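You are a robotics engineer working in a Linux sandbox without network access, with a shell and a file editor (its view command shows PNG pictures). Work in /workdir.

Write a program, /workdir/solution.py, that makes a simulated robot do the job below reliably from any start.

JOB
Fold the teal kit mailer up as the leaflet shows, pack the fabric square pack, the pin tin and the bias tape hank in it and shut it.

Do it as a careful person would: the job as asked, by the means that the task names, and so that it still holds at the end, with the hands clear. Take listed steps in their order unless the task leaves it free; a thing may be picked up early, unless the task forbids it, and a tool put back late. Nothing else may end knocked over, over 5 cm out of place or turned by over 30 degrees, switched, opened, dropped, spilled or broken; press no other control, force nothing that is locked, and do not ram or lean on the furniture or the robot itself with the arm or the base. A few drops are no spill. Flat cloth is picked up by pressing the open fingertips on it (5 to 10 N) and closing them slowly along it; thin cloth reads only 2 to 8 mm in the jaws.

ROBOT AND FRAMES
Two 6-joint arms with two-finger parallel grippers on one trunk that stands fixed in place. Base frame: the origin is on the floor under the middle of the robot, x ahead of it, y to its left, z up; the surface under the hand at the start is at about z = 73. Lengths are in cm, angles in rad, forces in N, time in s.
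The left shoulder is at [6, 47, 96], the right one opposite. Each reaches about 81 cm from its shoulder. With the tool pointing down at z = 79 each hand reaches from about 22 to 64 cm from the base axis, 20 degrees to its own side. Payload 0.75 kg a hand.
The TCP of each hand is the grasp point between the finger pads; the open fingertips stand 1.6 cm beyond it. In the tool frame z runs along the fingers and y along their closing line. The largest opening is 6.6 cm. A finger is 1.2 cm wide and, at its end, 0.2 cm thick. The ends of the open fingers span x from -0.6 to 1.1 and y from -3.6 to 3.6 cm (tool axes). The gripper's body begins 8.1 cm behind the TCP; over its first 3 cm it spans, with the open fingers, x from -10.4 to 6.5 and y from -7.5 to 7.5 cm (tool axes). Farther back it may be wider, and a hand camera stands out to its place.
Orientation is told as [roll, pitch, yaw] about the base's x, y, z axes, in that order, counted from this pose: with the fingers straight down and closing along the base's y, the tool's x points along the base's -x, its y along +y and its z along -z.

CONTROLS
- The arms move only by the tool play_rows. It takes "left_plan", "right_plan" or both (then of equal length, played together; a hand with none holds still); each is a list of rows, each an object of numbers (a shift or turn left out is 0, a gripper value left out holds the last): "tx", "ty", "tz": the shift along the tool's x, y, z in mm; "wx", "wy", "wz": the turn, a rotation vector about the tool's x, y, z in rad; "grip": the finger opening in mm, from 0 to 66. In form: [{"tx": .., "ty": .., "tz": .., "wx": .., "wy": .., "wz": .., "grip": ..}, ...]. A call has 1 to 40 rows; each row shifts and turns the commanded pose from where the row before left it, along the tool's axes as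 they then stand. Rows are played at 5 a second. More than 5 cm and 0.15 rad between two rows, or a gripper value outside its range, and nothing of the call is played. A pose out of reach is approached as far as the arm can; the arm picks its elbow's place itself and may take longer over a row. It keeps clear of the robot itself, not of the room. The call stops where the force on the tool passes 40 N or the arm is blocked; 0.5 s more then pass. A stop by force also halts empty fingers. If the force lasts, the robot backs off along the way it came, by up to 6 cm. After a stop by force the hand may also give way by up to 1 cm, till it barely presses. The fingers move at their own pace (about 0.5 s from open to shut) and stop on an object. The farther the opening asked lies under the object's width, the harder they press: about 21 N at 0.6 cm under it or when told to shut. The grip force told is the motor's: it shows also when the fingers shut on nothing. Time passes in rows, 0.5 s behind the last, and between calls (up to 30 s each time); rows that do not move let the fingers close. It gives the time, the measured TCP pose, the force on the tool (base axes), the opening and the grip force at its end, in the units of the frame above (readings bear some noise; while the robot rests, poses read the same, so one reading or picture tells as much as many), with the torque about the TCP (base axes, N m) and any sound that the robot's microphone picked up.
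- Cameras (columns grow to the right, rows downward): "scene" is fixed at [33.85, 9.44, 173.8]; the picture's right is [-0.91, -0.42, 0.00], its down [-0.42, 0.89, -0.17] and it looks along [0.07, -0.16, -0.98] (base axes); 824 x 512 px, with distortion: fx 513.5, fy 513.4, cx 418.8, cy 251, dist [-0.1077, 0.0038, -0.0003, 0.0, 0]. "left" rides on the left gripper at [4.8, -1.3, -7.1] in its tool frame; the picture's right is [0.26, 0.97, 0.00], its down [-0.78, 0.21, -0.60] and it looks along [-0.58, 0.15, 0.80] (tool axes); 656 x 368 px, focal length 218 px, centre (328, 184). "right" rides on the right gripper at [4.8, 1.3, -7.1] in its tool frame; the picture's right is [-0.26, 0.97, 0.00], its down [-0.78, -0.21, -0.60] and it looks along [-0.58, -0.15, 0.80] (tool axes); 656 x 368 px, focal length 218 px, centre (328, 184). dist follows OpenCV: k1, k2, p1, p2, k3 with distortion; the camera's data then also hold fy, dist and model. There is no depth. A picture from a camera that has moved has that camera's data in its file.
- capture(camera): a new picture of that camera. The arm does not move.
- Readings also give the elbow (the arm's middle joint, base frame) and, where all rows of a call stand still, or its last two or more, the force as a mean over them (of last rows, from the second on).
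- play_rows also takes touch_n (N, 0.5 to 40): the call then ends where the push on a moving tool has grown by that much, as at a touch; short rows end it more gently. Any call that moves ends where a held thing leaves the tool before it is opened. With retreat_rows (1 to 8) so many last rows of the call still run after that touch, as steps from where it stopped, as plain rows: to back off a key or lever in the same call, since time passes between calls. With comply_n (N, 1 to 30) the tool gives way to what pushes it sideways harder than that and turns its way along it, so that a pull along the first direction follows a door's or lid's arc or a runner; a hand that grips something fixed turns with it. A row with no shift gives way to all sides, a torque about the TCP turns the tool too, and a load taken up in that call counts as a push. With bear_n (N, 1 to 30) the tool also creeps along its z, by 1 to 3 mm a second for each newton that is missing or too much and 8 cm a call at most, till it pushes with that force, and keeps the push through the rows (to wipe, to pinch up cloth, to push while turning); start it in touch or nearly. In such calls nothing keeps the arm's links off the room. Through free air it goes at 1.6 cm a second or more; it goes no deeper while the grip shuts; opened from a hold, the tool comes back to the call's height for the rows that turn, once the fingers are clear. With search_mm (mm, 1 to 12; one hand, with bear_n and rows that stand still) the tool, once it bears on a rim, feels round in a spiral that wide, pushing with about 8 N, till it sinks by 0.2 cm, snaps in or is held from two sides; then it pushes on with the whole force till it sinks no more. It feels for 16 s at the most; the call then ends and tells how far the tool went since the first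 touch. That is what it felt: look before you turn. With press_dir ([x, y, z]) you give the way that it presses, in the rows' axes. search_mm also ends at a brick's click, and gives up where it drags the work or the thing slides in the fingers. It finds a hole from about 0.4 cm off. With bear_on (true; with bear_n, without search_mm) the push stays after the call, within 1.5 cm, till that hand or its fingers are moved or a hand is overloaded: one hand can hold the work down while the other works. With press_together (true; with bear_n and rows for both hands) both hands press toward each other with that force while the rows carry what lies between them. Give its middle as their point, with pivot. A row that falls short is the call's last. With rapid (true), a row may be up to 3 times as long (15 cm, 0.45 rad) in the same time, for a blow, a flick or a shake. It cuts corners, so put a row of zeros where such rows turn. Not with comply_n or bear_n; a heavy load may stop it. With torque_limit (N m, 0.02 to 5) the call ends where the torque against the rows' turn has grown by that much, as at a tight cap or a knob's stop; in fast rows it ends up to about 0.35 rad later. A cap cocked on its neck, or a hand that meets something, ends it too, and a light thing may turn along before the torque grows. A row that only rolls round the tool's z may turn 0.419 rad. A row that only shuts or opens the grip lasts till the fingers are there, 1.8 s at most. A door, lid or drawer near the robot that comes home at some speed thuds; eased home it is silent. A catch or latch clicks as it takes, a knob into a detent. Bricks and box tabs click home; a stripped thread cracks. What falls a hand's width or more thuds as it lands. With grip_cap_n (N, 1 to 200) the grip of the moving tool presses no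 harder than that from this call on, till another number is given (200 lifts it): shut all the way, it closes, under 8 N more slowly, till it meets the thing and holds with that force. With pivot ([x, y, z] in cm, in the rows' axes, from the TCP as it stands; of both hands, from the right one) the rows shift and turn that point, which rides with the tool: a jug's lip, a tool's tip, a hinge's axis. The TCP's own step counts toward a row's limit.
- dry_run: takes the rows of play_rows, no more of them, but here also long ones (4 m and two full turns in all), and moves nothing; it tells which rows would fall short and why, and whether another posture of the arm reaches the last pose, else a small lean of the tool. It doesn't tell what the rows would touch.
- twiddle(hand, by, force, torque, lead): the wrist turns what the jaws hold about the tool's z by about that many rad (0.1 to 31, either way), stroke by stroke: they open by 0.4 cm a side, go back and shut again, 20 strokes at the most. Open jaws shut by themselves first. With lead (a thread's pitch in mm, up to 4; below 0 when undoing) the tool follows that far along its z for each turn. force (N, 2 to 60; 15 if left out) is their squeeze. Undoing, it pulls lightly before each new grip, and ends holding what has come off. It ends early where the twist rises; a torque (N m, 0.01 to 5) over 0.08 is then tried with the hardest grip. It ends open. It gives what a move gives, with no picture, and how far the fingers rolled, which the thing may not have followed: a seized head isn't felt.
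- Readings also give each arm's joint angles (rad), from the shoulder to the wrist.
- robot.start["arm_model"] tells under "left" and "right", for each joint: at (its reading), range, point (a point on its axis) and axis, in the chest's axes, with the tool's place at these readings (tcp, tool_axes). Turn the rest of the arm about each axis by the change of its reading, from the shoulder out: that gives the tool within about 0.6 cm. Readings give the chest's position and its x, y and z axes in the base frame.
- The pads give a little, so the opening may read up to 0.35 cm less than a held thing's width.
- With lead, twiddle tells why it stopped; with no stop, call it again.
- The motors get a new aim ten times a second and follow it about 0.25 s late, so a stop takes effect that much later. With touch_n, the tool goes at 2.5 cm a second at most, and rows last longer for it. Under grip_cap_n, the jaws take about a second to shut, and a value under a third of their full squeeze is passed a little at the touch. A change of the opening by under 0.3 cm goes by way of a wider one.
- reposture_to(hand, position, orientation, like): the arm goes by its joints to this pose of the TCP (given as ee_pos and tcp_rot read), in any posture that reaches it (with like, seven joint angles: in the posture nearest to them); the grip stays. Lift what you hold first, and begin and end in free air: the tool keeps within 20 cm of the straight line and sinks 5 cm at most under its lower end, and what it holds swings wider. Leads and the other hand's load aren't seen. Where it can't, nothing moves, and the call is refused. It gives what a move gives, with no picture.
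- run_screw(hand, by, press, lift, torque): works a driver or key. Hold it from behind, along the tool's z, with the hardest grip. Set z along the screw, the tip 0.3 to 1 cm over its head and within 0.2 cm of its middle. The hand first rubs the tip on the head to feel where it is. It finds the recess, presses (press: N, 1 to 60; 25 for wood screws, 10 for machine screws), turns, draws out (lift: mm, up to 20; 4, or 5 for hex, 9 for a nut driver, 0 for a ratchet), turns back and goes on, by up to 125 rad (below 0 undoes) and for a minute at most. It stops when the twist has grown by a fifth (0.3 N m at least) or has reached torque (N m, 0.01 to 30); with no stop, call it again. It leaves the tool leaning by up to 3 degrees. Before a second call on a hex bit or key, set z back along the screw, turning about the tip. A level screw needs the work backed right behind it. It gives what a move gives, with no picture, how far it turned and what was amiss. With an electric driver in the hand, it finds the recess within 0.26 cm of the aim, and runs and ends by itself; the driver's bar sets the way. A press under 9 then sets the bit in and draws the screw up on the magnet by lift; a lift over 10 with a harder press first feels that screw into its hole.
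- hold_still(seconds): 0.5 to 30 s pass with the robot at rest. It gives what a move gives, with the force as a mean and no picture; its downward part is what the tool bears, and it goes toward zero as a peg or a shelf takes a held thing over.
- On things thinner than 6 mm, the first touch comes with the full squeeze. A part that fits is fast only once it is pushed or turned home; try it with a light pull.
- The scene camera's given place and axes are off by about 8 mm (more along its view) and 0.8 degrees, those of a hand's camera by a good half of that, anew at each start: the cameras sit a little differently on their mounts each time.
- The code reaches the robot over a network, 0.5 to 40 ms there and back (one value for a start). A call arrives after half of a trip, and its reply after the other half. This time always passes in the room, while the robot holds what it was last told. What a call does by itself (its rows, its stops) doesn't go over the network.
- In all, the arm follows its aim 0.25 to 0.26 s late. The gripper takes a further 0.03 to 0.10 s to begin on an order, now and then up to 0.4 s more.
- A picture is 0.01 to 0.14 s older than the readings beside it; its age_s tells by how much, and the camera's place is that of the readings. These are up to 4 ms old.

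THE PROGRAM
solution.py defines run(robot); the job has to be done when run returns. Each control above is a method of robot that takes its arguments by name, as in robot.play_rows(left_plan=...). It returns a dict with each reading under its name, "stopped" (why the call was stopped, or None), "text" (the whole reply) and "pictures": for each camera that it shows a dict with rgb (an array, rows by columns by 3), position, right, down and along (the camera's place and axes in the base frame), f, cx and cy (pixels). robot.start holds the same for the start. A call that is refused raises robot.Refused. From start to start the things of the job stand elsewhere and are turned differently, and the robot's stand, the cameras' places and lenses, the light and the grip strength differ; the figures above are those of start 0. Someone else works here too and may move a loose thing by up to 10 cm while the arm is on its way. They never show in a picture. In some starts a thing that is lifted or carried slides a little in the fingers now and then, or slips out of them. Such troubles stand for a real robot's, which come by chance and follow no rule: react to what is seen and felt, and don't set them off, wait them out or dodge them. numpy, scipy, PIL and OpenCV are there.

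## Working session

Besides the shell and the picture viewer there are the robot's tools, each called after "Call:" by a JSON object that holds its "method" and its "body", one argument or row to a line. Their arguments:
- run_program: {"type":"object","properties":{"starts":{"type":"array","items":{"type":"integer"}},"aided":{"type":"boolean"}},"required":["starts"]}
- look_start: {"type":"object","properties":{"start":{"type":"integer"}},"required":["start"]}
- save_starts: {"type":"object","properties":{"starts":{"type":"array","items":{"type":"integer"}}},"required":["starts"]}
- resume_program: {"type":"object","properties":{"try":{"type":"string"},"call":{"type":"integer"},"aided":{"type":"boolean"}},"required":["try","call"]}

Start 0 reads:
t: 0.0
left_ee_pos: [42.59, 24.65, 96.19]
left_tcp_rot: [0.012, 0.019, -0.002]
left_ft_force: [-0.5, -0.7, 0.7]
left_moment: [-0.05, 0.02, -0.02]
left_grip_width: 6.62
left_finger_force: 0.1
left_joint angles: [0.55, 0.284, 0.0, 1.52, 0.0, 1.36, 0.546]
left_elbow: [18.06, 39.69, 122.99]
right_ee_pos: [34.07, -9.03, 99.33]
right_tcp_rot: [-0.017, 0.012, 0.005]
right_ft_force: [0.1, 0.0, 0.2]
right_moment: [-0.02, -0.01, 0.02]
right_grip_width: 6.58
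right_finger_force: 0.0
right_joint angles: [0.934, 0.421, 0.0, 1.206, 0.0, 1.538, 0.927]
right_elbow: [16.73, -32.68, 121.06]
chest position: [0.02, -0.0, 96.01]
chest axes: [[1.0, 0.0, 0.0], [0.0, 1.0, 0.0], [0.0, 0.0, 1.0]]
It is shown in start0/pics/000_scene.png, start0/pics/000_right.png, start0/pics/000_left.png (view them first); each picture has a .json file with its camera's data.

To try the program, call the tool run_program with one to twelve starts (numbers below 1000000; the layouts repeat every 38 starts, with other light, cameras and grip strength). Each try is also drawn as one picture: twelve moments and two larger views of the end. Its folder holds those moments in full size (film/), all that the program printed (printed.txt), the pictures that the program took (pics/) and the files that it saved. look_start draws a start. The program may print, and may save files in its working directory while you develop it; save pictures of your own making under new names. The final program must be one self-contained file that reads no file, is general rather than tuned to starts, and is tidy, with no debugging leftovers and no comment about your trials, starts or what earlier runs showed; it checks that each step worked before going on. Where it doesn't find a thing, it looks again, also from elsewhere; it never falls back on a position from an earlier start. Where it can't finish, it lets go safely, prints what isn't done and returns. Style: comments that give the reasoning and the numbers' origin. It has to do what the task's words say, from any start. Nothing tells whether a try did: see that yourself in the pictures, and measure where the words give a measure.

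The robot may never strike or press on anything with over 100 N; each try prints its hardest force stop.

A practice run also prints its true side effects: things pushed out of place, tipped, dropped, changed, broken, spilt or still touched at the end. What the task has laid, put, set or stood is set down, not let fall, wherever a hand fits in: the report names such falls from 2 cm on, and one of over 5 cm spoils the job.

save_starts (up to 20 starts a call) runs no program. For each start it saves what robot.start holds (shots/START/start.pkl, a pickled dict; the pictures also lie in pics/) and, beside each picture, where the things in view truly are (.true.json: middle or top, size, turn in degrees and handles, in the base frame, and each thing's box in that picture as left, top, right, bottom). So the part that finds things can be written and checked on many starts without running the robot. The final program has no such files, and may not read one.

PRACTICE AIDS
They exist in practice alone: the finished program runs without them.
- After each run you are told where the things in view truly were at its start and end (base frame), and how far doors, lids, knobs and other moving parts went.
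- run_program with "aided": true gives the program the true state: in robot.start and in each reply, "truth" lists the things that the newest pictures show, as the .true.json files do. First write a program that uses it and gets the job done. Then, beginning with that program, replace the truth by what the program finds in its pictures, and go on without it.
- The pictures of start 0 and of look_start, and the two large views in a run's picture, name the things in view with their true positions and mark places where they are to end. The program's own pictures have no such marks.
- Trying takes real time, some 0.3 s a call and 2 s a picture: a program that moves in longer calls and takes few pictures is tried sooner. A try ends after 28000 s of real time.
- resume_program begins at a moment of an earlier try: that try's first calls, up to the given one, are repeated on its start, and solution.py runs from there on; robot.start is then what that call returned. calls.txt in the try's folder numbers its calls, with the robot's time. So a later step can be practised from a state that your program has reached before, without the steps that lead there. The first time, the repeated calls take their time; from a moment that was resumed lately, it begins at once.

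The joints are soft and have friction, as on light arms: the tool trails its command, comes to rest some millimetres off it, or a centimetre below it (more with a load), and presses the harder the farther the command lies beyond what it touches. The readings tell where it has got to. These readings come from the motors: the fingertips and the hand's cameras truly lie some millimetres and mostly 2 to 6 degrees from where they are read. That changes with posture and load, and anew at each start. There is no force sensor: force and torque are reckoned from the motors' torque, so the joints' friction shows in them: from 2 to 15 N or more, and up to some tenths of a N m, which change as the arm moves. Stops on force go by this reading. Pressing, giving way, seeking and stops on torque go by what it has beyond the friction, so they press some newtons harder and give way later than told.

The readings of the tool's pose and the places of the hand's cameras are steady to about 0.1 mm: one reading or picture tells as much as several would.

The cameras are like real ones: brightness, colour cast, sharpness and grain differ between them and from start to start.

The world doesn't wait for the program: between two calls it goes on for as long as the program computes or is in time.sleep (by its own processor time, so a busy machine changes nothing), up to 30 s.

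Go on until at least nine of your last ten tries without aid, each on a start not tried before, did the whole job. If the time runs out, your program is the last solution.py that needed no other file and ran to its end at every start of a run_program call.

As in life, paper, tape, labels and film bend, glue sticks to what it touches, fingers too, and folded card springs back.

```bash
cd /workdir; ls -laR . | head -50; for f in start0/pics/*.json; do echo $f; cat $f; echo; done; nproc; free -g; python3 -c "import cv2, scipy, numpy; print(cv2.__version__, scipy.__version__, numpy.__version__)"; pip list 2>/dev/null
```

```text
.:
total 16
drwxr-xr-x  4 agent agent 4096 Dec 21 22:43 .
drwxr-xr-x 22 root  root  4096 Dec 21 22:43 ..
drwxr-xr-x  2 agent agent 4096 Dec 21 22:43 pics
drwxr-xr-x  3 agent agent 4096 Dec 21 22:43 start0

./pics:
total 8
drwxr-xr-x 2 agent agent 4096 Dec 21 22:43 .
drwxr-xr-x 4 agent agent 4096 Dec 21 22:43 ..

./start0:
total 12
drwxr-xr-x 3 agent agent 4096 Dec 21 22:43 .
drwxr-xr-x 4 agent agent 4096 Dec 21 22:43 ..
drwxr-xr-x 2 agent agent 4096 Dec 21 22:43 pics

./start0/pics:
total 1200
drwxr-xr-x 2 agent agent   4096 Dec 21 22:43 .
drwxr-xr-x 3 agent agent   4096 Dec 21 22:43 ..
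-rw-r--r-- 1 agent agent    195 Jan  1  1970 000_left.json
-rw-r--r-- 1 agent agent 319296 Jan  1  1970 000_left.png
-rw-r--r-- 1 agent agent    197 Jan  1  1970 000_right.json
-rw-r--r-- 1 agent agent 320829 Jan  1  1970 000_right.png
-rw-r--r-- 1 agent agent    270 Jan  1  1970 000_scene.json
-rw-r--r-- 1 agent agent 564824 Jan  1  1970 000_scene.png
start0/pics/000_left.json
{"position": [37.93, 23.31, 103.48], "right": [-0.2524, 0.9675, 0.017], "down": [0.7881, 0.1954, 0.5839], "along": [0.5615, 0.1608, -0.8117], "f": 217.9, "cx": 328.0, "cy": 184.0, "age_s": 0.023}
start0/pics/000_right.json
{"position": [29.37, -7.71, 106.49], "right": [0.251, 0.9678, -0.0191], "down": [0.7849, -0.1919, 0.5892], "along": [0.5665, -0.1629, -0.8077], "f": 217.9, "cx": 328.0, "cy": 184.0, "age_s": 0.045}
start0/pics/000_scene.json
{"position": [33.85, 9.44, 173.8], "right": [-0.9067, -0.4217, 0.0], "down": [-0.4153, 0.8931, -0.1726], "along": [0.0728, -0.1565, -0.985], "f": 513.5, "cx": 418.8, "cy": 251.0, "fy": 513.4, "dist": [-0.1077, 0.0038, -0.0003, 0.0, 0], "model": "radial", "age_s": 0.075}
2
               total        used        free      shared  buff/cache   available
Mem:               3           0           3           0           0           3
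Swap:              0           0           0
4.12.0 1.16.1 2.3.5
```

View /workdir/start0/pics/000_scene.png

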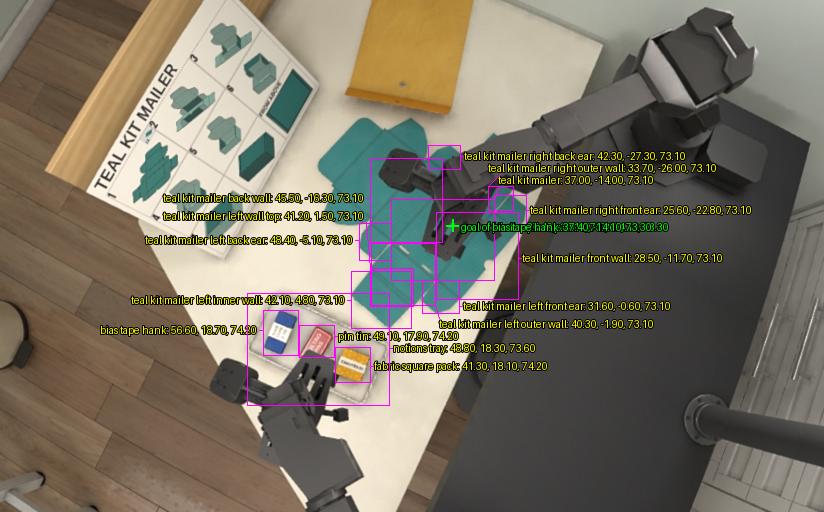

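View /workdir/start0/pics/000_right.png

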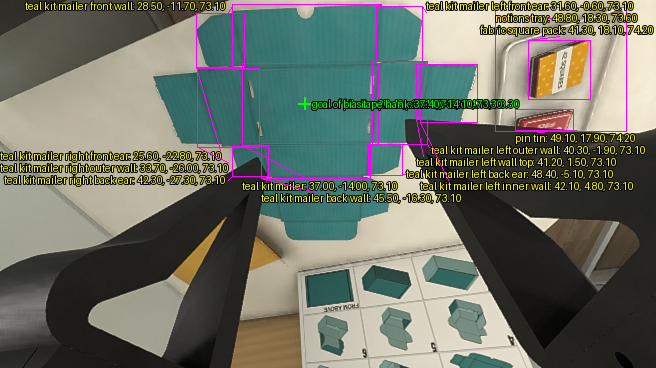

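View /workdir/start0/pics/000_left.png

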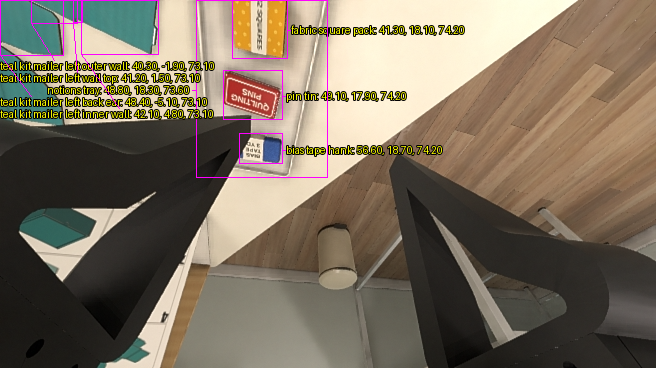

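Call:
{"method": "save_starts", "body": {
  "starts": [0,1,2,3,4,5,6,7,8,9,10,11,12,13,14,15,16,17,18,19]
}}

```text
shots/0: start.pkl, pics/000_scene.true.json, pics/000_right.true.json, pics/000_left.true.json
shots/1: start.pkl, pics/000_scene.true.json, pics/000_right.true.json, pics/000_left.true.json
shots/2: start.pkl, pics/000_scene.true.json, pics/000_right.true.json, pics/000_left.true.json
shots/3: start.pkl, pics/000_scene.true.json, pics/000_right.true.json, pics/000_left.true.json
shots/4: start.pkl, pics/000_scene.true.json, pics/000_right.true.json, pics/000_left.true.json
shots/5: start.pkl, pics/000_scene.true.json, pics/000_right.true.json, pics/000_left.true.json
shots/6: start.pkl, pics/000_scene.true.json, pics/000_right.true.json, pics/000_left.true.json
shots/7: start.pkl, pics/000_scene.true.json, pics/000_right.true.json, pics/000_left.true.json
shots/8: start.pkl, pics/000_scene.true.json, pics/000_right.true.json, pics/000_left.true.json
shots/9: start.pkl, pics/000_scene.true.json, pics/000_right.true.json, pics/000_left.true.json
shots/10: start.pkl, pics/000_scene.true.json, pics/000_right.true.json, pics/000_left.true.json
shots/11: start.pkl, pics/000_scene.true.json, pics/000_right.true.json, pics/000_left.true.json
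shots/12: start.pkl, pics/000_scene.true.json, pics/000_right.true.json, pics/000_left.true.json
shots/13: start.pkl, pics/000_scene.true.json, pics/000_right.true.json, pics/000_left.true.json
shots/14: start.pkl, pics/000_scene.true.json, pics/000_right.true.json, pics/000_left.true.json
shots/15: start.pkl, pics/000_scene.true.json, pics/000_right.true.json, pics/000_left.true.json
shots/16: start.pkl, pics/000_scene.true.json, pics/000_right.true.json, pics/000_left.true.json
shots/17: start.pkl, pics/000_scene.true.json, pics/000_right.true.json, pics/000_left.true.json
shots/18: start.pkl, pics/000_scene.true.json, pics/000_right.true.json, pics/000_left.true.json
shots/19: start.pkl, pics/000_scene.true.json, pics/000_right.true.json, pics/000_left.true.json
```

Call:
{"method": "save_starts", "body": {
  "starts": [20,21,22,23,24,25,26,27,28,29,30,31,32,33,34,35,36,37]
}}

```text
shots/20: start.pkl, pics/000_scene.true.json, pics/000_right.true.json, pics/000_left.true.json
shots/21: start.pkl, pics/000_scene.true.json, pics/000_right.true.json, pics/000_left.true.json
shots/22: start.pkl, pics/000_scene.true.json, pics/000_right.true.json, pics/000_left.true.json
shots/23: start.pkl, pics/000_scene.true.json, pics/000_right.true.json, pics/000_left.true.json
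shots/24: start.pkl, pics/000_scene.true.json, pics/000_right.true.json, pics/000_left.true.json
shots/25: start.pkl, pics/000_scene.true.json, pics/000_right.true.json, pics/000_left.true.json
shots/26: start.pkl, pics/000_scene.true.json, pics/000_right.true.json, pics/000_left.true.json
shots/27: start.pkl, pics/000_scene.true.json, pics/000_right.true.json, pics/000_left.true.json
shots/28: start.pkl, pics/000_scene.true.json, pics/000_right.true.json, pics/000_left.true.json
shots/29: start.pkl, pics/000_scene.true.json, pics/000_right.true.json, pics/000_left.true.json
shots/30: start.pkl, pics/000_scene.true.json, pics/000_right.true.json, pics/000_left.true.json
shots/31: start.pkl, pics/000_scene.true.json, pics/000_right.true.json, pics/000_left.true.json
shots/32: start.pkl, pics/000_scene.true.json, pics/000_right.true.json, pics/000_left.true.json
shots/33: start.pkl, pics/000_scene.true.json, pics/000_right.true.json, pics/000_left.true.json
shots/34: start.pkl, pics/000_scene.true.json, pics/000_right.true.json, pics/000_left.true.json
shots/35: start.pkl, pics/000_scene.true.json, pics/000_right.true.json, pics/000_left.true.json
shots/36: start.pkl, pics/000_scene.true.json, pics/000_right.true.json, pics/000_left.true.json
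shots/37: start.pkl, pics/000_scene.true.json, pics/000_right.true.json, pics/000_left.true.json
```

```bash
cd /workdir; ls -R shots/0; cat shots/0/pics/000_scene.true.json; echo; cat shots/0/pics/000_right.true.json; python3 -c "
import pickle,pprint
s=pickle.load(open('shots/0/start.pkl','rb'))
for k,v in s.items():
    if k!='pictures': print(k, ':', pprint.pformat(v,width=200))
for k,v in s['pictures'].items(): print(k,{a:(b if a!='rgb' else b.shape) for a,b in v.items()})
"
```

```text
shots/0:
pics
start.pkl

shots/0/pics:
000_left.json
000_left.png
000_left.true.json
000_right.json
000_right.png
000_right.true.json
000_scene.json
000_scene.png
000_scene.true.json
{"time_s": 0.0, "things": [{"name": "teal kit mailer", "centre": [37.0, -14.0, 73.1], "size": [18.6, 11.3, 0.3], "yaw": -105.0, "tilt": 0, "foot_top_z": [73.0, 73.3], "box": [391, 199, 494, 280]}, {"name": "fabric square pack", "centre": [41.3, 18.1, 74.2], "size": [5.1, 5.1, 1.7], "yaw": -85.0, "tilt": 0, "foot_top_z": [73.4, 75.1], "box": [335, 347, 370, 382]}, {"name": "teal kit mailer inside", "top": [37.4, -14.1, 73.3], "size": [14.2, 8.6], "yaw": -105.0}, {"name": "pin tin", "centre": [49.1, 17.9, 74.2], "size": [6.6, 4.0, 1.6], "yaw": -94.0, "tilt": 0, "foot_top_z": [73.4, 75.0], "box": [299, 325, 334, 357]}, {"name": "bias tape hank", "centre": [56.6, 18.7, 74.2], "size": [7.8, 3.8, 1.6], "yaw": -86.0, "tilt": 0, "foot_top_z": [73.4, 75.0], "box": [263, 310, 298, 355]}, {"name": "notions tray", "centre": [48.8, 18.3, 73.6], "size": [12.5, 25.0, 1.2], "yaw": -89.0, "tilt": 0, "foot_top_z": [73.0, 74.2], "box": [247, 293, 389, 405]}, {"name": "teal kit mailer front wall", "centre": [28.5, -11.7, 73.1], "moves": "turns", "axis": [0.26, 0.96, 0.0], "pivot": [31.5, -12.5, 73.1], "now": 0.0, "shut_open":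 [90.0, 0.0], "box": [436, 212, 518, 299]}, {"name": "teal kit mailer left front ear", "centre": [31.6, -0.6, 73.1], "handles": [[32.5, 1.2, 73.1]], "moves": "turns", "axis": [0.96, -0.26, 0.0], "pivot": [30.8, -3.0, 73.1], "now": -0.0, "shut_open": [90.0, 0.0], "box": [422, 280, 459, 313]}, {"name": "teal kit mailer left outer wall", "centre": [40.3, -1.9, 73.1], "moves": "turns", "axis": [0.96, -0.26, 0.0], "pivot": [39.4, -5.0, 73.1], "now": -0.0, "shut_open": [90.0, 0.0], "box": [371, 243, 435, 305]}, {"name": "teal kit mailer left wall top", "centre": [41.2, 1.5, 73.1], "moves": "turns", "axis": [0.96, -0.26, 0.0], "pivot": [41.1, 1.1, 73.1], "now": 0.0, "shut_open": [90.0, 0.0], "box": [370, 268, 413, 306]}, {"name": "teal kit mailer back wall", "centre": [45.5, -16.3, 73.1], "moves": "turns", "axis": [-0.26, -0.96, 0.0], "pivot": [42.4, -15.4, 73.1], "now": -0.0, "shut_open": [90.0, 0.0], "box": [370, 158, 442, 242]}, {"name": "teal kit mailer left back ear", "centre": [48.4, -5.1, 73.1], "handles": [[48.5, -3.2, 73.1]], "moves": "turns", "axis": [0.96, -0.26, 0.0], "pivot": [47.9, -7.6, 73.1], "now": 0.0, "shut_open": [90.0, 0.0], "box": [359, 223, 391, 260]}, {"name": "teal kit mailer left inner wall", "centre": [42.1, 4.8, 73.1], "handles": [[42.7, 7.0, 73.1]], "moves": "turns", "axis": [0.96, -0.26, 0.0], "pivot": [41.3, 1.8, 73.1], "now": 0.0, "shut_open": [90.0, 0.0], "box": [351, 271, 411, 328]}, {"name": "teal kit mailer right front ear", "centre": [25.6, -22.8, 73.1], "handles": [[25.5, -24.7, 73.1]], "moves": "turns", "axis": [-0.96, 0.26, 0.0], "pivot": [26.1, -20.3, 73.1], "now": -0.0, "shut_open": [90.0, 0.0], "box": [494, 195, 526, 230]}, {"name": "teal kit mailer right outer wall", "centre": [33.7, -26.0, 73.1], "moves": "turns", "axis": [-0.96, 0.26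, 0.0], "pivot": [34.5, -23.0, 73.1], "now": -0.0, "shut_open": [90.0, 0.0], "box": [488, 186, 513, 210]}, {"name": "teal kit mailer right back ear", "centre": [42.3, -27.3, 73.1], "handles": [[41.4, -29.1, 73.1]], "moves": "turns", "axis": [-0.96, 0.26, 0.0], "pivot": [43.2, -25.0, 73.1], "now": 0.0, "shut_open": [90.0, 0.0], "box": [428, 145, 460, 169]}]}
{"time_s": 0.0, "things": [{"name": "teal kit mailer", "centre": [37.0, -14.0, 73.1], "size": [18.6, 11.3, 0.3], "yaw": -105.0, "tilt": 0, "foot_top_z": [73.0, 73.3], "box": [242, 63, 378, 145]}, {"name": "fabric square pack", "centre": [41.3, 18.1, 74.2], "size": [5.1, 5.1, 1.7], "yaw": -85.0, "tilt": 0, "foot_top_z": [73.4, 75.1], "box": [528, 40, 590, 99]}, {"name": "teal kit mailer inside", "top": [37.4, -14.1, 73.3], "size": [14.2, 8.6], "yaw": -105.0}, {"name": "pin tin", "centre": [49.1, 17.9, 74.2], "size": [6.6, 4.0, 1.6], "yaw": -94.0, "tilt": 0, "foot_top_z": [73.4, 75.0], "box": [515, 109, 573, 130]}, {"name": "bias tape hank", "centre": [56.6, 18.7, 74.2], "size": [7.8, 3.8, 1.6], "yaw": -86.0, "tilt": 0, "foot_top_z": [73.4, 75.0]}, {"name": "notions tray", "centre": [48.8, 18.3, 73.6], "size": [12.5, 25.0, 1.2], "yaw": -89.0, "tilt": 0, "foot_top_z": [73.0, 74.2], "box": [495, 7, 626, 131]}, {"name": "teal kit mailer front wall", "centre": [28.5, -11.7, 73.1], "moves": "turns", "axis": [0.26, 0.96, 0.0], "pivot": [31.5, -12.5, 73.1], "now": 0.0, "shut_open": [90.0, 0.0], "box": [232, 4, 381, 69]}, {"name": "teal kit mailer left front ear", "centre": [31.6, -0.6, 73.1], "handles": [[32.5, 1.2, 73.1]], "moves": "turns", "axis": [0.96, -0.26, 0.0], "pivot": [30.8, -3.0, 73.1], "now": -0.0, "shut_open": [90.0, 0.0], "box": [376, 6, 422, 61]}, {"name": "teal kit mailer left outer wall", "centre": [40.3, -1.9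, 73.1], "moves": "turns", "axis": [0.96, -0.26, 0.0], "pivot": [39.4, -5.0, 73.1], "now": -0.0, "shut_open": [90.0, 0.0], "box": [372, 61, 427, 144]}, {"name": "teal kit mailer left wall top", "centre": [41.2, 1.5, 73.1], "moves": "turns", "axis": [0.96, -0.26, 0.0], "pivot": [41.1, 1.1, 73.1], "now": 0.0, "shut_open": [90.0, 0.0], "box": [416, 64, 431, 119]}, {"name": "teal kit mailer back wall", "centre": [45.5, -16.3, 73.1], "moves": "turns", "axis": [-0.26, -0.96, 0.0], "pivot": [42.4, -15.4, 73.1], "now": -0.0, "shut_open": [90.0, 0.0], "box": [261, 143, 370, 178]}, {"name": "teal kit mailer left back ear", "centre": [48.4, -5.1, 73.1], "handles": [[48.5, -3.2, 73.1]], "moves": "turns", "axis": [0.96, -0.26, 0.0], "pivot": [47.9, -7.6, 73.1], "now": 0.0, "shut_open": [90.0, 0.0], "box": [368, 144, 402, 175]}, {"name": "teal kit mailer left inner wall", "centre": [42.1, 4.8, 73.1], "handles": [[42.7, 7.0, 73.1]], "moves": "turns", "axis": [0.96, -0.26, 0.0], "pivot": [41.3, 1.8, 73.1], "now": 0.0, "shut_open": [90.0, 0.0], "box": [420, 64, 477, 122]}, {"name": "teal kit mailer right front ear", "centre": [25.6, -22.8, 73.1], "handles": [[25.5, -24.7, 73.1]], "moves": "turns", "axis": [-0.96, 0.26, 0.0], "pivot": [26.1, -20.3, 73.1], "now": -0.0, "shut_open": [90.0, 0.0], "box": [196, 13, 244, 67]}, {"name": "teal kit mailer right outer wall", "centre": [33.7, -26.0, 73.1], "moves": "turns", "axis": [-0.96, 0.26, 0.0], "pivot": [34.5, -23.0, 73.1], "now": -0.0, "shut_open": [90.0, 0.0], "box": [197, 68, 259, 147]}, {"name": "teal kit mailer right back ear", "centre": [42.3, -27.3, 73.1], "handles": [[41.4, -29.1, 73.1]], "moves": "turns", "axis": [-0.96, 0.26, 0.0], "pivot": [43.2, -25.0, 73.1], "now": 0.0, "shut_open": [90.0, 0.0], "box": [232, 146, 268, 176]}]}stopped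 : None
text : ('t: 0.0\n'
 'left_ee_pos: [42.59, 24.65, 96.19]\n'
 'left_tcp_rot: [0.012, 0.019, -0.002]\n'
 'left_ft_force: [-0.5, -0.7, 0.7]\n'
 'left_moment: [-0.05, 0.02, -0.02]\n'
 'left_grip_width: 6.62\n'
 'left_finger_force: 0.1\n'
 'left_joint angles: [0.55, 0.284, 0.0, 1.52, 0.0, 1.36, 0.546]\n'
 'left_elbow: [18.06, 39.69, 122.99]\n'
 'right_ee_pos: [34.07, -9.03, 99.33]\n'
 'right_tcp_rot: [-0.017, 0.012, 0.005]\n'
 'right_ft_force: [0.1, 0.0, 0.2]\n'
 'right_moment: [-0.02, -0.01, 0.02]\n'
 'right_grip_width: 6.58\n'
 'right_finger_force: 0.0\n'
 'right_joint angles: [0.934, 0.421, 0.0, 1.206, 0.0, 1.538, 0.927]\n'
 'right_elbow: [16.73, -32.68, 121.06]\n'
 'chest position: [0.02, -0.0, 96.01]\n'
 'chest axes: [[1.0, 0.0, 0.0], [0.0, 1.0, 0.0], [0.0, 0.0, 1.0]]')
t : 0.0
left_ee_pos : [42.59, 24.65, 96.19]
left_tcp_rot : [0.012, 0.019, -0.002]
left_ft_force : [-0.5, -0.7, 0.7]
left_moment : [-0.05, 0.02, -0.02]
left_grip_width : 6.62
left_finger_force : 0.1
left_joint angles : [0.55, 0.284, 0.0, 1.52, 0.0, 1.36, 0.546]
left_elbow : [18.06, 39.69, 122.99]
right_ee_pos : [34.07, -9.03, 99.33]
right_tcp_rot : [-0.017, 0.012, 0.005]
right_ft_force : [0.1, 0.0, 0.2]
right_moment : [-0.02, -0.01, 0.02]
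right_grip_width : 6.58
right_finger_force : 0.0
right_joint angles : [0.934, 0.421, 0.0, 1.206, 0.0, 1.538, 0.927]
right_elbow : [16.73, -32.68, 121.06]
chest position : [0.02, -0.0, 96.01]
chest axes : [[1.0, 0.0, 0.0], [0.0, 1.0, 0.0], [0.0, 0.0, 1.0]]
arm_model : {'left': {'at': [0.54926, 0.28449, 0.0, 1.52001, 0.0, 1.35979, 0.54611],
          'axis': [[0.0, 0.0, -1.0], [0.522, 0.8529, 0.0], [0.0, 0.0, 0.0], [0.522, 0.8529, 0.0], [-0.8297, 0.5079, 0.2316], [0.522, 0.8529, 0.0], [0.0194, -0.0119, 0.9997]],
          'point': [[6.0, 47.0, -4.8], [6.0, 47.0, 0.0], [6.0, 47.0, 0.0], [18.06, 39.62, 27.12], [34.65, 29.46, 22.49], [42.95, 24.38, 20.17], [42.75, 24.51, 9.7]],
          'range': [[-3.05433, 3.05433], [-1.81514, 1.22173], [0.0, 0.0], [0.03491, 3.10669], [-3.05433, 3.05433], [-1.8326, 2.19911], [-3.05433, 3.05433]],
          'slides': [False, False, False, False, False, False, False],
          'tcp': [42.57, 24.62, 0.2],
          'tool_axes': [[-0.9998, 0.0023, 0.0186], [0.0025, 0.9999, 0.0118], [-0.0186, 0.0119, -0.9998]]},
 'right': {'at': [0.9341, 0.42028, 0.0, 1.2055, 0.00052, 1.53711, 0.92729],
           'axis': [[0.0, 0.0, 1.0], [-0.8041, 0.5945, 0.0], [0.0, 0.0, 0.0], [-0.8041, 0.5945, 0.0], [0.5936, 0.8029, -0.055], [-0.8041, 0.5946, 0.0006], [-0.0132, -0.0169, -0.9998]],
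           'point': [[6.0, -47.0, -4.81], [6.0, -47.0, 0.0], [6.0, -47.0, 0.0], [16.51, -32.79, 24.96], [28.38, -16.73, 23.86], [34.32, -8.7, 23.31], [34.18, -8.88, 12.84]],
           'range': [[-3.05433, 3.05433], [-1.81514, 1.22173], [0.0, 0.0], [0.03491, 3.10669], [-3.05433, 3.05433], [-1.8326, 2.19911], [-3.05433, 3.05433]],
           'slides': [False, False, False, False, False, False, False],
           'tcp': [34.06, -9.04, 3.34],
           'tool_axes': [[-0.9999, -0.0058, 0.0125], [-0.006, 0.9998, -0.0168], [-0.0124, -0.0169, -0.9998]]}}
scene {'position': array([ 33.85,   9.44, 173.8 ]), 'right': array([-0.9067, -0.4217,  0.    ]), 'down': array([-0.4153,  0.8931, -0.1726]), 'along': array([ 0.0728, -0.1565, -0.985 ]), 'f': 513.5, 'cx': 418.8, 'cy': 251.0, 'fy': 513.4, 'dist': array([-0.1077,  0.0038, -0.0003,  0.    ,  0.    ]), 'model': 'radial', 'age_s': 0.075, 'rgb': (512, 824, 3)}
right {'position': array([ 29.37,  -7.71, 106.49]), 'right': array([ 0.251 ,  0.9678, -0.0191]), 'down': array([ 0.7849, -0.1919,  0.5892]), 'along': array([ 0.5665, -0.1629, -0.8077]), 'f': 217.9, 'cx': 328.0, 'cy': 184.0, 'age_s': 0.045, 'rgb': (368, 656, 3)}
left {'position': array([ 37.93,  23.31, 103.48]), 'right': array([-0.2524,  0.9675,  0.017 ]), 'down': array([0.7881, 0.1954, 0.5839]), 'along': array([ 0.5615,  0.1608, -0.8117]), 'f': 217.9, 'cx': 328.0, 'cy': 184.0, 'age_s': 0.023, 'rgb': (368, 656, 3)}
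```

```bash
cd /workdir; mkdir -p tmp; cat > tmp/ls.py <<'E'
import json,pickle,numpy as np
for i in range(38):
    T={}
    for c in ('scene','left','right'):
        for t in json.load(open(f'shots/{i}/pics/000_{c}.true.json'))['things']: T.setdefault(t['name'],t)
    s=pickle.load(open(f'shots/{i}/start.pkl','rb'))
    o=f'{i}: '
    for n,t in T.items():
        if 'size' in t and 'inside' not in n: o+=f"{n[:10]} {t['centre']} {t['size']} {t['yaw']}| "
    print(o)
    print('    L',s['left_ee_pos'],'R',s['right_ee_pos'],'chest',s['chest position'],'cam',s['pictures']['scene']['position'])
E
python3 tmp/ls.py
python3 - <<'E'
from PIL import Image
for k in range(0,38,9):
    W=Image.new('RGB',(660*3,410*3))
    for j in range(9):
        if k+j<38: W.paste(Image.open(f'/workdir/shots/{k+j}/pics/000_scene.png').resize((660,410)),(660*(j%3),410*(j//3)))
    W.save(f'/workdir/tmp/m{k}.png')
E
```

```text
0: teal kit m [37.0, -14.0, 73.1] [18.6, 11.3, 0.3] -105.0| fabric squ [41.3, 18.1, 74.2] [5.1, 5.1, 1.7] -85.0| pin tin [49.1, 17.9, 74.2] [6.6, 4.0, 1.6] -94.0| bias tape  [56.6, 18.7, 74.2] [7.8, 3.8, 1.6] -86.0| notions tr [48.8, 18.3, 73.6] [12.5, 25.0, 1.2] -89.0| 
    L [42.59, 24.65, 96.19] R [34.07, -9.03, 99.33] chest [0.02, -0.0, 96.01] cam [ 33.85   9.44 173.8 ]
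1: teal kit m [29.2, -19.2, 73.1] [18.6, 11.3, 0.3] -95.0| fabric squ [42.5, 1.3, 74.2] [5.1, 5.1, 1.7] 5.0| pin tin [42.8, 9.1, 74.2] [6.6, 4.0, 1.6] -4.0| bias tape  [41.9, 16.6, 74.2] [7.8, 3.8, 1.6] 4.0| notions tr [42.4, 8.8, 73.6] [12.5, 25.0, 1.2] 1.0| 
    L [34.27, 8.35, 98.52] R [36.7, -19.79, 97.1] chest [0.02, -0.0, 95.99] cam [ 22.03 -19.41 175.25]
2: teal kit m [31.8, -23.8, 73.1] [18.6, 11.3, 0.3] -106.0| fabric squ [40.5, 5.2, 74.2] [5.1, 5.1, 1.7] 0.0| pin tin [41.4, 13.0, 74.2] [6.6, 4.0, 1.6] -9.0| bias tape  [41.2, 20.5, 74.2] [7.8, 3.8, 1.6] -1.0| notions tr [41.0, 12.7, 73.6] [12.5, 25.0, 1.2] -4.0| 
    L [28.41, 5.53, 104.98] R [34.47, -23.55, 104.78] chest [-0.0, -0.02, 96.01] cam [ 24.86   1.   176.07]
3: teal kit m [29.4, -20.9, 73.1] [18.6, 11.3, 0.3] -75.0| fabric squ [46.1, 19.0, 74.2] [5.1, 5.1, 1.7] 107.0| pin tin [38.4, 17.6, 74.2] [6.6, 4.0, 1.6] 98.0| bias tape  [31.2, 15.2, 74.2] [7.8, 3.8, 1.6] 106.0| notions tr [38.8, 17.3, 73.6] [12.5, 25.0, 1.2] 103.0| 
    L [38.0, 17.31, 98.0] R [35.85, -21.32, 99.4] chest [0.01, -0.01, 95.99] cam [  9.29  -1.03 171.64]
4: teal kit m [29.0, -16.6, 73.1] [18.6, 11.3, 0.3] -106.0| fabric squ [53.5, 3.8, 74.2] [5.1, 5.1, 1.7] 62.0| pin tin [47.1, 8.3, 74.2] [6.6, 4.0, 1.6] 53.0| bias tape  [40.4, 11.7, 74.2] [7.8, 3.8, 1.6] 61.0| notions tr [47.1, 7.8, 73.6] [12.5, 25.0, 1.2] 58.0| 
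    L [34.11, 9.07, 96.52] R [35.17, -22.6, 106.27] chest [0.01, -0.02, 96.0] cam [  9.44 -26.88 207.25]
5: teal kit m [31.8, -16.3, 73.1] [18.6, 11.3, 0.3] -103.0| fabric squ [44.8, 13.3, 74.2] [5.1, 5.1, 1.7] -105.0| pin tin [52.0, 10.4, 74.2] [6.6, 4.0, 1.6] -114.0| bias tape  [59.3, 8.5, 74.2] [7.8, 3.8, 1.6] -106.0| 
    L [32.31, 14.36, 101.16] R [35.41, -22.06, 102.21] chest [-0.01, 0.02, 96.0] cam [ 16.78  -3.07 174.23]
6: teal kit m [26.8, -5.5, 73.1] [18.6, 11.3, 0.3] -94.0| fabric squ [43.9, 31.4, 74.2] [5.1, 5.1, 1.7] 176.0| pin tin [42.3, 23.7, 74.2] [6.6, 4.0, 1.6] 167.0| bias tape  [41.9, 16.2, 74.2] [7.8, 3.8, 1.6] 175.0| notions tr [42.7, 24.0, 73.6] [12.5, 25.0, 1.2] 172.0| 
    L [41.8, 29.67, 95.74] R [34.14, -8.67, 100.48] chest [-0.01, 0.0, 96.0] cam [ 21.89   9.95 177.12]
7: teal kit m [38.2, -17.0, 73.1] [18.6, 11.3, 0.3] -105.0| fabric squ [51.6, 20.8, 74.2] [5.1, 5.1, 1.7] -160.0| pin tin [53.3, 13.2, 74.2] [6.6, 4.0, 1.6] -169.0| bias tape  [56.0, 6.2, 74.2] [7.8, 3.8, 1.6] -161.0| notions tr [53.6, 13.6, 73.6] [12.5, 25.0, 1.2] -164.0| 
    L [37.62, 18.22, 99.9] R [37.25, -18.68, 99.86] chest [-0.0, 0.0, 96.0] cam [2.4640e+01 1.1000e-01 1.7454e+02]
8: teal kit m [32.2, -17.1, 73.1] [18.6, 11.3, 0.3] -80.0| fabric squ [42.0, 12.2, 74.2] [5.1, 5.1, 1.7] -92.0| pin tin [49.7, 11.0, 74.2] [6.6, 4.0, 1.6] -101.0| bias tape  [57.3, 10.8, 74.2] [7.8, 3.8, 1.6] -93.0| notions tr [49.5, 11.4, 73.6] [12.5, 25.0, 1.2] -96.0| 
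    L [40.32, 10.55, 95.37] R [45.2, -27.68, 97.59] chest [0.01, 0.01, 96.0] cam [ 11.82 -45.51 200.65]
9: teal kit m [26.6, -24.0, 73.1] [18.6, 11.3, 0.3] -73.0| fabric squ [41.9, 13.4, 74.2] [5.1, 5.1, 1.7] -139.0| pin tin [46.3, 7.0, 74.2] [6.6, 4.0, 1.6] -148.0| bias tape  [51.4, 1.4, 74.2] [7.8, 3.8, 1.6] -140.0| notions tr [46.4, 7.4, 73.6] [12.5, 25.0, 1.2] -143.0| 
    L [34.72, 6.43, 101.65] R [34.31, -23.84, 105.9] chest [-0.0, -0.01, 96.01] cam [ 18.42  21.45 169.39]
10: teal kit m [26.9, -12.0, 73.1] [18.6, 11.3, 0.3] -95.0| fabric squ [32.0, 16.8, 74.2] [5.1, 5.1, 1.7] -27.0| pin tin [36.3, 23.4, 74.2] [6.6, 4.0, 1.6] -36.0| bias tape  [39.5, 30.2, 74.2] [7.8, 3.8, 1.6] -28.0| notions tr [35.8, 23.3, 73.6] [12.5, 25.0, 1.2] -31.0| 
    L [34.31, 23.95, 103.49] R [28.36, -5.14, 104.57] chest [0.01, 0.01, 96.01] cam [  4.55  20.68 173.06]
11: teal kit m [28.8, -15.6, 73.1] [18.6, 11.3, 0.3] -77.0| fabric squ [41.0, 11.6, 74.2] [5.1, 5.1, 1.7] -82.0| pin tin [48.8, 11.7, 74.2] [6.6, 4.0, 1.6] -91.0| bias tape  [56.3, 12.9, 74.2] [7.8, 3.8, 1.6] -83.0| notions tr [48.5, 12.1, 73.6] [12.5, 25.0, 1.2] -86.0| 
    L [39.22, 14.28, 95.74] R [32.91, -12.76, 102.24] chest [-0.0, 0.0, 96.01] cam [ 17.85  -5.   171.19]
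12: teal kit m [38.2, -12.3, 73.1] [18.6, 11.3, 0.3] -102.0| fabric squ [55.6, 26.0, 74.2] [5.1, 5.1, 1.7] 121.0| pin tin [48.5, 22.8, 74.2] [6.6, 4.0, 1.6] 112.0| bias tape  [42.2, 18.7, 74.2] [7.8, 3.8, 1.6] 120.0| notions tr [49.0, 22.6, 73.6] [12.5, 25.0, 1.2] 117.0| 
    L [39.07, 21.0, 98.59] R [33.64, -10.41, 99.13] chest [0.01, -0.02, 96.01] cam [ 21.97  25.2  171.04]
13: teal kit m [31.9, -18.2, 73.1] [18.6, 11.3, 0.3] -96.0| fabric squ [44.3, 22.0, 74.2] [5.1, 5.1, 1.7] -148.0| pin tin [47.7, 14.9, 74.2] [6.6, 4.0, 1.6] -157.0| bias tape  [51.8, 8.7, 74.2] [7.8, 3.8, 1.6] -149.0| notions tr [47.9, 15.4, 73.6] [12.5, 25.0, 1.2] -152.0| 
    L [40.15, 11.4, 95.39] R [38.91, -14.91, 97.83] chest [-0.01, 0.01, 96.0] cam [ 23.21  14.51 175.37]
14: teal kit m [38.6, -18.4, 73.1] [18.6, 11.3, 0.3] -89.0| fabric squ [64.0, 12.5, 74.2] [5.1, 5.1, 1.7] 110.0| pin tin [56.4, 10.7, 74.2] [6.6, 4.0, 1.6] 101.0| bias tape  [49.4, 7.9, 74.2] [7.8, 3.8, 1.6] 109.0| notions tr [56.8, 10.4, 73.6] [12.5, 25.0, 1.2] 106.0| 
    L [39.37, 13.86, 97.02] R [32.51, -13.78, 105.15] chest [-0.0, 0.01, 96.0] cam [ 31.66   8.07 172.41]
15: teal kit m [39.4, -20.1, 73.1] [18.6, 11.3, 0.3] -85.0| fabric squ [52.7, 18.8, 74.2] [5.1, 5.1, 1.7] -165.0| pin tin [53.8, 11.0, 74.2] [6.6, 4.0, 1.6] -174.0| bias tape  [55.9, 3.8, 74.2] [7.8, 3.8, 1.6] -166.0| 
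    L [27.69, 8.64, 105.98] R [32.24, -14.43, 102.39] chest [0.01, -0.0, 96.0] cam [  0.43  12.67 201.69]
16: teal kit m [33.5, -4.7, 73.1] [18.6, 11.3, 0.3] -87.0| fabric squ [61.9, 16.8, 74.2] [5.1, 5.1, 1.7] 91.0| pin tin [54.1, 17.6, 74.2] [6.6, 4.0, 1.6] 82.0| bias tape  [46.6, 17.3, 74.2] [7.8, 3.8, 1.6] 90.0| 
    L [31.07, 16.98, 105.17] R [33.4, -11.14, 103.28] chest [0.0, -0.01, 96.01] cam [ 27.74   5.77 172.58]
17: teal kit m [33.5, -10.6, 73.1] [18.6, 11.3, 0.3] -106.0| fabric squ [56.4, 19.6, 74.2] [5.1, 5.1, 1.7] 42.0| pin tin [51.9, 26.0, 74.2] [6.6, 4.0, 1.6] 33.0| bias tape  [46.7, 31.5, 74.2] [7.8, 3.8, 1.6] 41.0| 
    L [36.05, 21.19, 101.91] R [28.42, -4.31, 93.42] chest [-0.01, 0.03, 96.01] cam [ 26.22   1.03 174.71]
18: teal kit m [32.2, -9.1, 73.1] [18.6, 11.3, 0.3] -92.0| fabric squ [44.3, 24.9, 74.2] [5.1, 5.1, 1.7] -99.0| pin tin [51.8, 22.8, 74.2] [6.6, 4.0, 1.6] -108.0| bias tape  [59.3, 21.8, 74.2] [7.8, 3.8, 1.6] -100.0| 
    L [36.72, 19.93, 102.19] R [40.16, -10.72, 95.71] chest [-0.02, 0.03, 96.0] cam [ 20.79  29.2  170.15]
19: teal kit m [28.0, -14.3, 73.1] [18.6, 11.3, 0.3] -96.0| fabric squ [41.0, 12.9, 74.2] [5.1, 5.1, 1.7] -112.0| pin tin [47.9, 9.1, 74.2] [6.6, 4.0, 1.6] -121.0| bias tape  [54.9, 6.5, 74.2] [7.8, 3.8, 1.6] -113.0| notions tr [47.8, 9.6, 73.6] [12.5, 25.0, 1.2] -116.0| 
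    L [32.22, 14.5, 100.99] R [32.66, -13.5, 105.82] chest [-0.0, -0.02, 96.0] cam [  6.28   9.61 168.86]
20: teal kit m [27.7, -15.2, 73.1] [18.6, 11.3, 0.3] -100.0| fabric squ [33.8, 21.1, 74.2] [5.1, 5.1, 1.7] -92.0| pin tin [41.6, 20.0, 74.2] [6.6, 4.0, 1.6] -101.0| bias tape  [49.1, 19.9, 74.2] [7.8, 3.8, 1.6] -93.0| notions tr [41.3, 20.4, 73.6] [12.5, 25.0, 1.2] -96.0| 
    L [36.26, 20.75, 98.28] R [27.17, -9.72, 105.86] chest [-0.01, -0.0, 96.0] cam [ 10.45   9.5  171.1 ]
21: teal kit m [26.5, -5.3, 73.1] [18.6, 11.3, 0.3] -78.0| fabric squ [52.1, 17.3, 74.2] [5.1, 5.1, 1.7] 47.0| pin tin [47.1, 23.2, 74.2] [6.6, 4.0, 1.6] 38.0| bias tape  [41.4, 28.2, 74.2] [7.8, 3.8, 1.6] 46.0| notions tr [47.0, 22.7, 73.6] [12.5, 25.0, 1.2] 43.0| 
    L [40.28, 35.49, 95.9] R [34.45, -7.21, 100.82] chest [-0.01, -0.01, 96.0] cam [ 15.87 -10.91 174.65]
22: teal kit m [31.7, -7.5, 73.1] [18.6, 11.3, 0.3] -110.0| fabric squ [59.8, 18.3, 74.2] [5.1, 5.1, 1.7] 80.0| pin tin [52.3, 20.6, 74.2] [6.6, 4.0, 1.6] 71.0| bias tape  [44.9, 21.7, 74.2] [7.8, 3.8, 1.6] 79.0| notions tr [52.5, 20.1, 73.6] [12.5, 25.0, 1.2] 76.0| 
    L [40.84, 26.8, 101.32] R [28.32, -5.05, 102.06] chest [0.0, -0.02, 96.0] cam [ 28.87  20.28 171.36]
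23: teal kit m [27.0, -15.4, 73.1] [18.6, 11.3, 0.3] -88.0| fabric squ [54.1, 12.3, 74.2] [5.1, 5.1, 1.7] 47.0| pin tin [49.1, 18.3, 74.2] [6.6, 4.0, 1.6] 38.0| bias tape  [43.4, 23.3, 74.2] [7.8, 3.8, 1.6] 46.0| notions tr [49.0, 17.8, 73.6] [12.5, 25.0, 1.2] 43.0| 
    L [33.32, 11.89, 104.8] R [27.66, -8.25, 105.58] chest [0.0, -0.0, 95.99] cam [ 16.35  15.18 174.43]
24: teal kit m [31.9, -24.2, 73.1] [18.6, 11.3, 0.3] -72.0| fabric squ [33.6, 18.6, 74.2] [5.1, 5.1, 1.7] -129.0| pin tin [39.0, 13.0, 74.2] [6.6, 4.0, 1.6] -138.0| bias tape  [44.9, 8.4, 74.2] [7.8, 3.8, 1.6] -130.0| 
    L [28.23, 6.38, 104.37] R [38.72, -24.72, 99.65] chest [0.01, 0.02, 96.0] cam [ 11.22  17.39 207.75]
25: teal kit m [32.8, -15.3, 73.1] [18.6, 11.3, 0.3] -77.0| fabric squ [48.1, 14.9, 74.2] [5.1, 5.1, 1.7] 93.0| pin tin [40.3, 15.4, 74.2] [6.6, 4.0, 1.6] 84.0| bias tape  [32.8, 14.8, 74.2] [7.8, 3.8, 1.6] 92.0| notions tr [40.6, 15.0, 73.6] [12.5, 25.0, 1.2] 89.0| 
    L [37.73, 17.85, 97.78] R [33.37, -11.39, 104.11] chest [0.01, -0.0, 96.0] cam [  5.66   3.19 168.96]
26: teal kit m [29.1, -23.5, 73.1] [18.6, 11.3, 0.3] -113.0| fabric squ [46.3, 11.2, 74.2] [5.1, 5.1, 1.7] 105.0| pin tin [38.5, 10.1, 74.2] [6.6, 4.0, 1.6] 96.0| bias tape  [31.3, 8.1, 74.2] [7.8, 3.8, 1.6] 104.0| notions tr [38.9, 9.8, 73.6] [12.5, 25.0, 1.2] 101.0| 
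    L [34.5, 7.14, 97.5] R [45.46, -36.41, 103.83] chest [0.0, 0.01, 95.99] cam [-10.13 -31.67 198.53]
27: teal kit m [29.3, -9.2, 73.1] [18.6, 11.3, 0.3] -92.0| fabric squ [44.1, 24.1, 74.2] [5.1, 5.1, 1.7] 102.0| pin tin [36.4, 23.4, 74.2] [6.6, 4.0, 1.6] 93.0| bias tape  [29.0, 21.8, 74.2] [7.8, 3.8, 1.6] 101.0| notions tr [36.7, 23.1, 73.6] [12.5, 25.0, 1.2] 98.0| 
    L [35.57, 22.01, 102.94] R [27.95, -7.32, 104.49] chest [-0.0, 0.01, 96.0] cam [  8.44  12.54 171.78]
28: teal kit m [29.2, -15.3, 73.1] [18.6, 11.3, 0.3] -62.0| fabric squ [40.9, 26.9, 74.2] [5.1, 5.1, 1.7] -126.0| pin tin [46.6, 21.6, 74.2] [6.6, 4.0, 1.6] -135.0| bias tape  [52.8, 17.3, 74.2] [7.8, 3.8, 1.6] -127.0| 
    L [32.56, 13.82, 105.82] R [33.06, -12.32, 103.41] chest [0.0, -0.02, 96.01] cam [ 23.46  13.7  174.27]
29: teal kit m [33.6, -18.4, 73.1] [18.6, 11.3, 0.3] -95.0| fabric squ [42.9, 10.5, 74.2] [5.1, 5.1, 1.7] 15.0| pin tin [41.8, 18.2, 74.2] [6.6, 4.0, 1.6] 6.0| bias tape  [39.6, 25.4, 74.2] [7.8, 3.8, 1.6] 14.0| 
    L [33.77, 10.56, 103.03] R [39.23, -20.2, 96.09] chest [0.0, 0.0, 96.01] cam [  6.97  -7.68 172.09]
30: teal kit m [32.0, -27.4, 73.1] [18.6, 11.3, 0.3] -112.0| fabric squ [37.6, 3.1, 74.2] [5.1, 5.1, 1.7] -91.0| pin tin [45.4, 2.0, 74.2] [6.6, 4.0, 1.6] -100.0| bias tape  [52.9, 2.1, 74.2] [7.8, 3.8, 1.6] -92.0| notions tr [45.1, 2.4, 73.6] [12.5, 25.0, 1.2] -95.0| 
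    L [34.75, 5.82, 97.67] R [31.03, -32.61, 96.62] chest [-0.01, 0.01, 95.99] cam [ 10.59 -16.06 169.17]
31: teal kit m [38.9, -23.2, 73.1] [18.6, 11.3, 0.3] -89.0| fabric squ [49.8, 11.5, 74.2] [5.1, 5.1, 1.7] 109.0| pin tin [42.2, 9.8, 74.2] [6.6, 4.0, 1.6] 100.0| bias tape  [35.1, 7.1, 74.2] [7.8, 3.8, 1.6] 108.0| notions tr [42.6, 9.5, 73.6] [12.5, 25.0, 1.2] 105.0| 
    L [27.97, 7.5, 104.77] R [36.76, -19.76, 103.36] chest [0.01, -0.02, 96.01] cam [ 32.49  -6.15 176.52]
32: teal kit m [26.8, -14.7, 73.1] [18.6, 11.3, 0.3] -73.0| fabric squ [37.5, 24.6, 74.2] [5.1, 5.1, 1.7] -179.0| pin tin [36.7, 16.8, 74.2] [6.6, 4.0, 1.6] 172.0| bias tape  [37.0, 9.3, 74.2] [7.8, 3.8, 1.6] -180.0| notions tr [37.1, 17.1, 73.6] [12.5, 25.0, 1.2] 177.0| 
    L [38.9, 15.0, 96.46] R [38.71, -15.43, 97.37] chest [0.0, 0.01, 96.01] cam [ 11.44   5.95 175.88]
33: teal kit m [32.3, -17.3, 73.1] [18.6, 11.3, 0.3] -91.0| fabric squ [42.0, 12.0, 74.2] [5.1, 5.1, 1.7] -93.0| pin tin [49.7, 10.6, 74.2] [6.6, 4.0, 1.6] -102.0| bias tape  [57.2, 10.4, 74.2] [7.8, 3.8, 1.6] -94.0| notions tr [49.4, 11.0, 73.6] [12.5, 25.0, 1.2] -97.0| 
    L [40.47, 9.87, 96.05] R [44.02, -22.53, 95.74] chest [-0.02, 0.01, 95.99] cam [ 14.19 -10.71 171.35]
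34: teal kit m [36.7, -13.9, 73.1] [18.6, 11.3, 0.3] -93.0| fabric squ [41.4, 16.6, 74.2] [5.1, 5.1, 1.7] 25.0| pin tin [39.0, 24.0, 74.2] [6.6, 4.0, 1.6] 16.0| bias tape  [35.6, 30.8, 74.2] [7.8, 3.8, 1.6] 24.0| notions tr [38.7, 23.6, 73.6] [12.5, 25.0, 1.2] 21.0| 
    L [31.47, 16.27, 106.16] R [33.08, -12.29, 103.43] chest [0.0, -0.0, 95.99] cam [ 29.42  17.79 177.95]
35: teal kit m [33.0, -15.5, 73.1] [18.6, 11.3, 0.3] -60.0| fabric squ [32.9, 18.0, 74.2] [5.1, 5.1, 1.7] -83.0| pin tin [40.8, 18.0, 74.2] [6.6, 4.0, 1.6] -92.0| bias tape  [48.2, 19.0, 74.2] [7.8, 3.8, 1.6] -84.0| notions tr [40.4, 18.4, 73.6] [12.5, 25.0, 1.2] -87.0| 
    L [37.28, 18.96, 100.82] R [32.69, -13.36, 102.56] chest [-0.0, -0.01, 96.0] cam [  5.19  -0.75 170.43]
36: teal kit m [32.3, -18.3, 73.1] [18.6, 11.3, 0.3] -78.0| fabric squ [48.8, 5.1, 74.2] [5.1, 5.1, 1.7] -5.0| pin tin [50.5, 12.8, 74.2] [6.6, 4.0, 1.6] -14.0| bias tape  [51.0, 20.3, 74.2] [7.8, 3.8, 1.6] -6.0| notions tr [50.0, 12.5, 73.6] [12.5, 25.0, 1.2] -9.0| 
    L [33.32, 11.86, 100.31] R [45.71, -29.19, 99.41] chest [-0.01, 0.0, 96.01] cam [ 24.41 -20.67 174.39]
37: teal kit m [27.7, -20.2, 73.1] [18.6, 11.3, 0.3] -77.0| fabric squ [31.6, 7.6, 74.2] [5.1, 5.1, 1.7] -31.0| pin tin [36.4, 13.7, 74.2] [6.6, 4.0, 1.6] -40.0| bias tape  [40.1, 20.2, 74.2] [7.8, 3.8, 1.6] -32.0| notions tr [35.9, 13.7, 73.6] [12.5, 25.0, 1.2] -35.0| 
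    L [34.27, 8.39, 97.34] R [32.25, -14.36, 101.19] chest [-0.0, -0.01, 96.0] cam [ -0.69   3.12 171.87]
```

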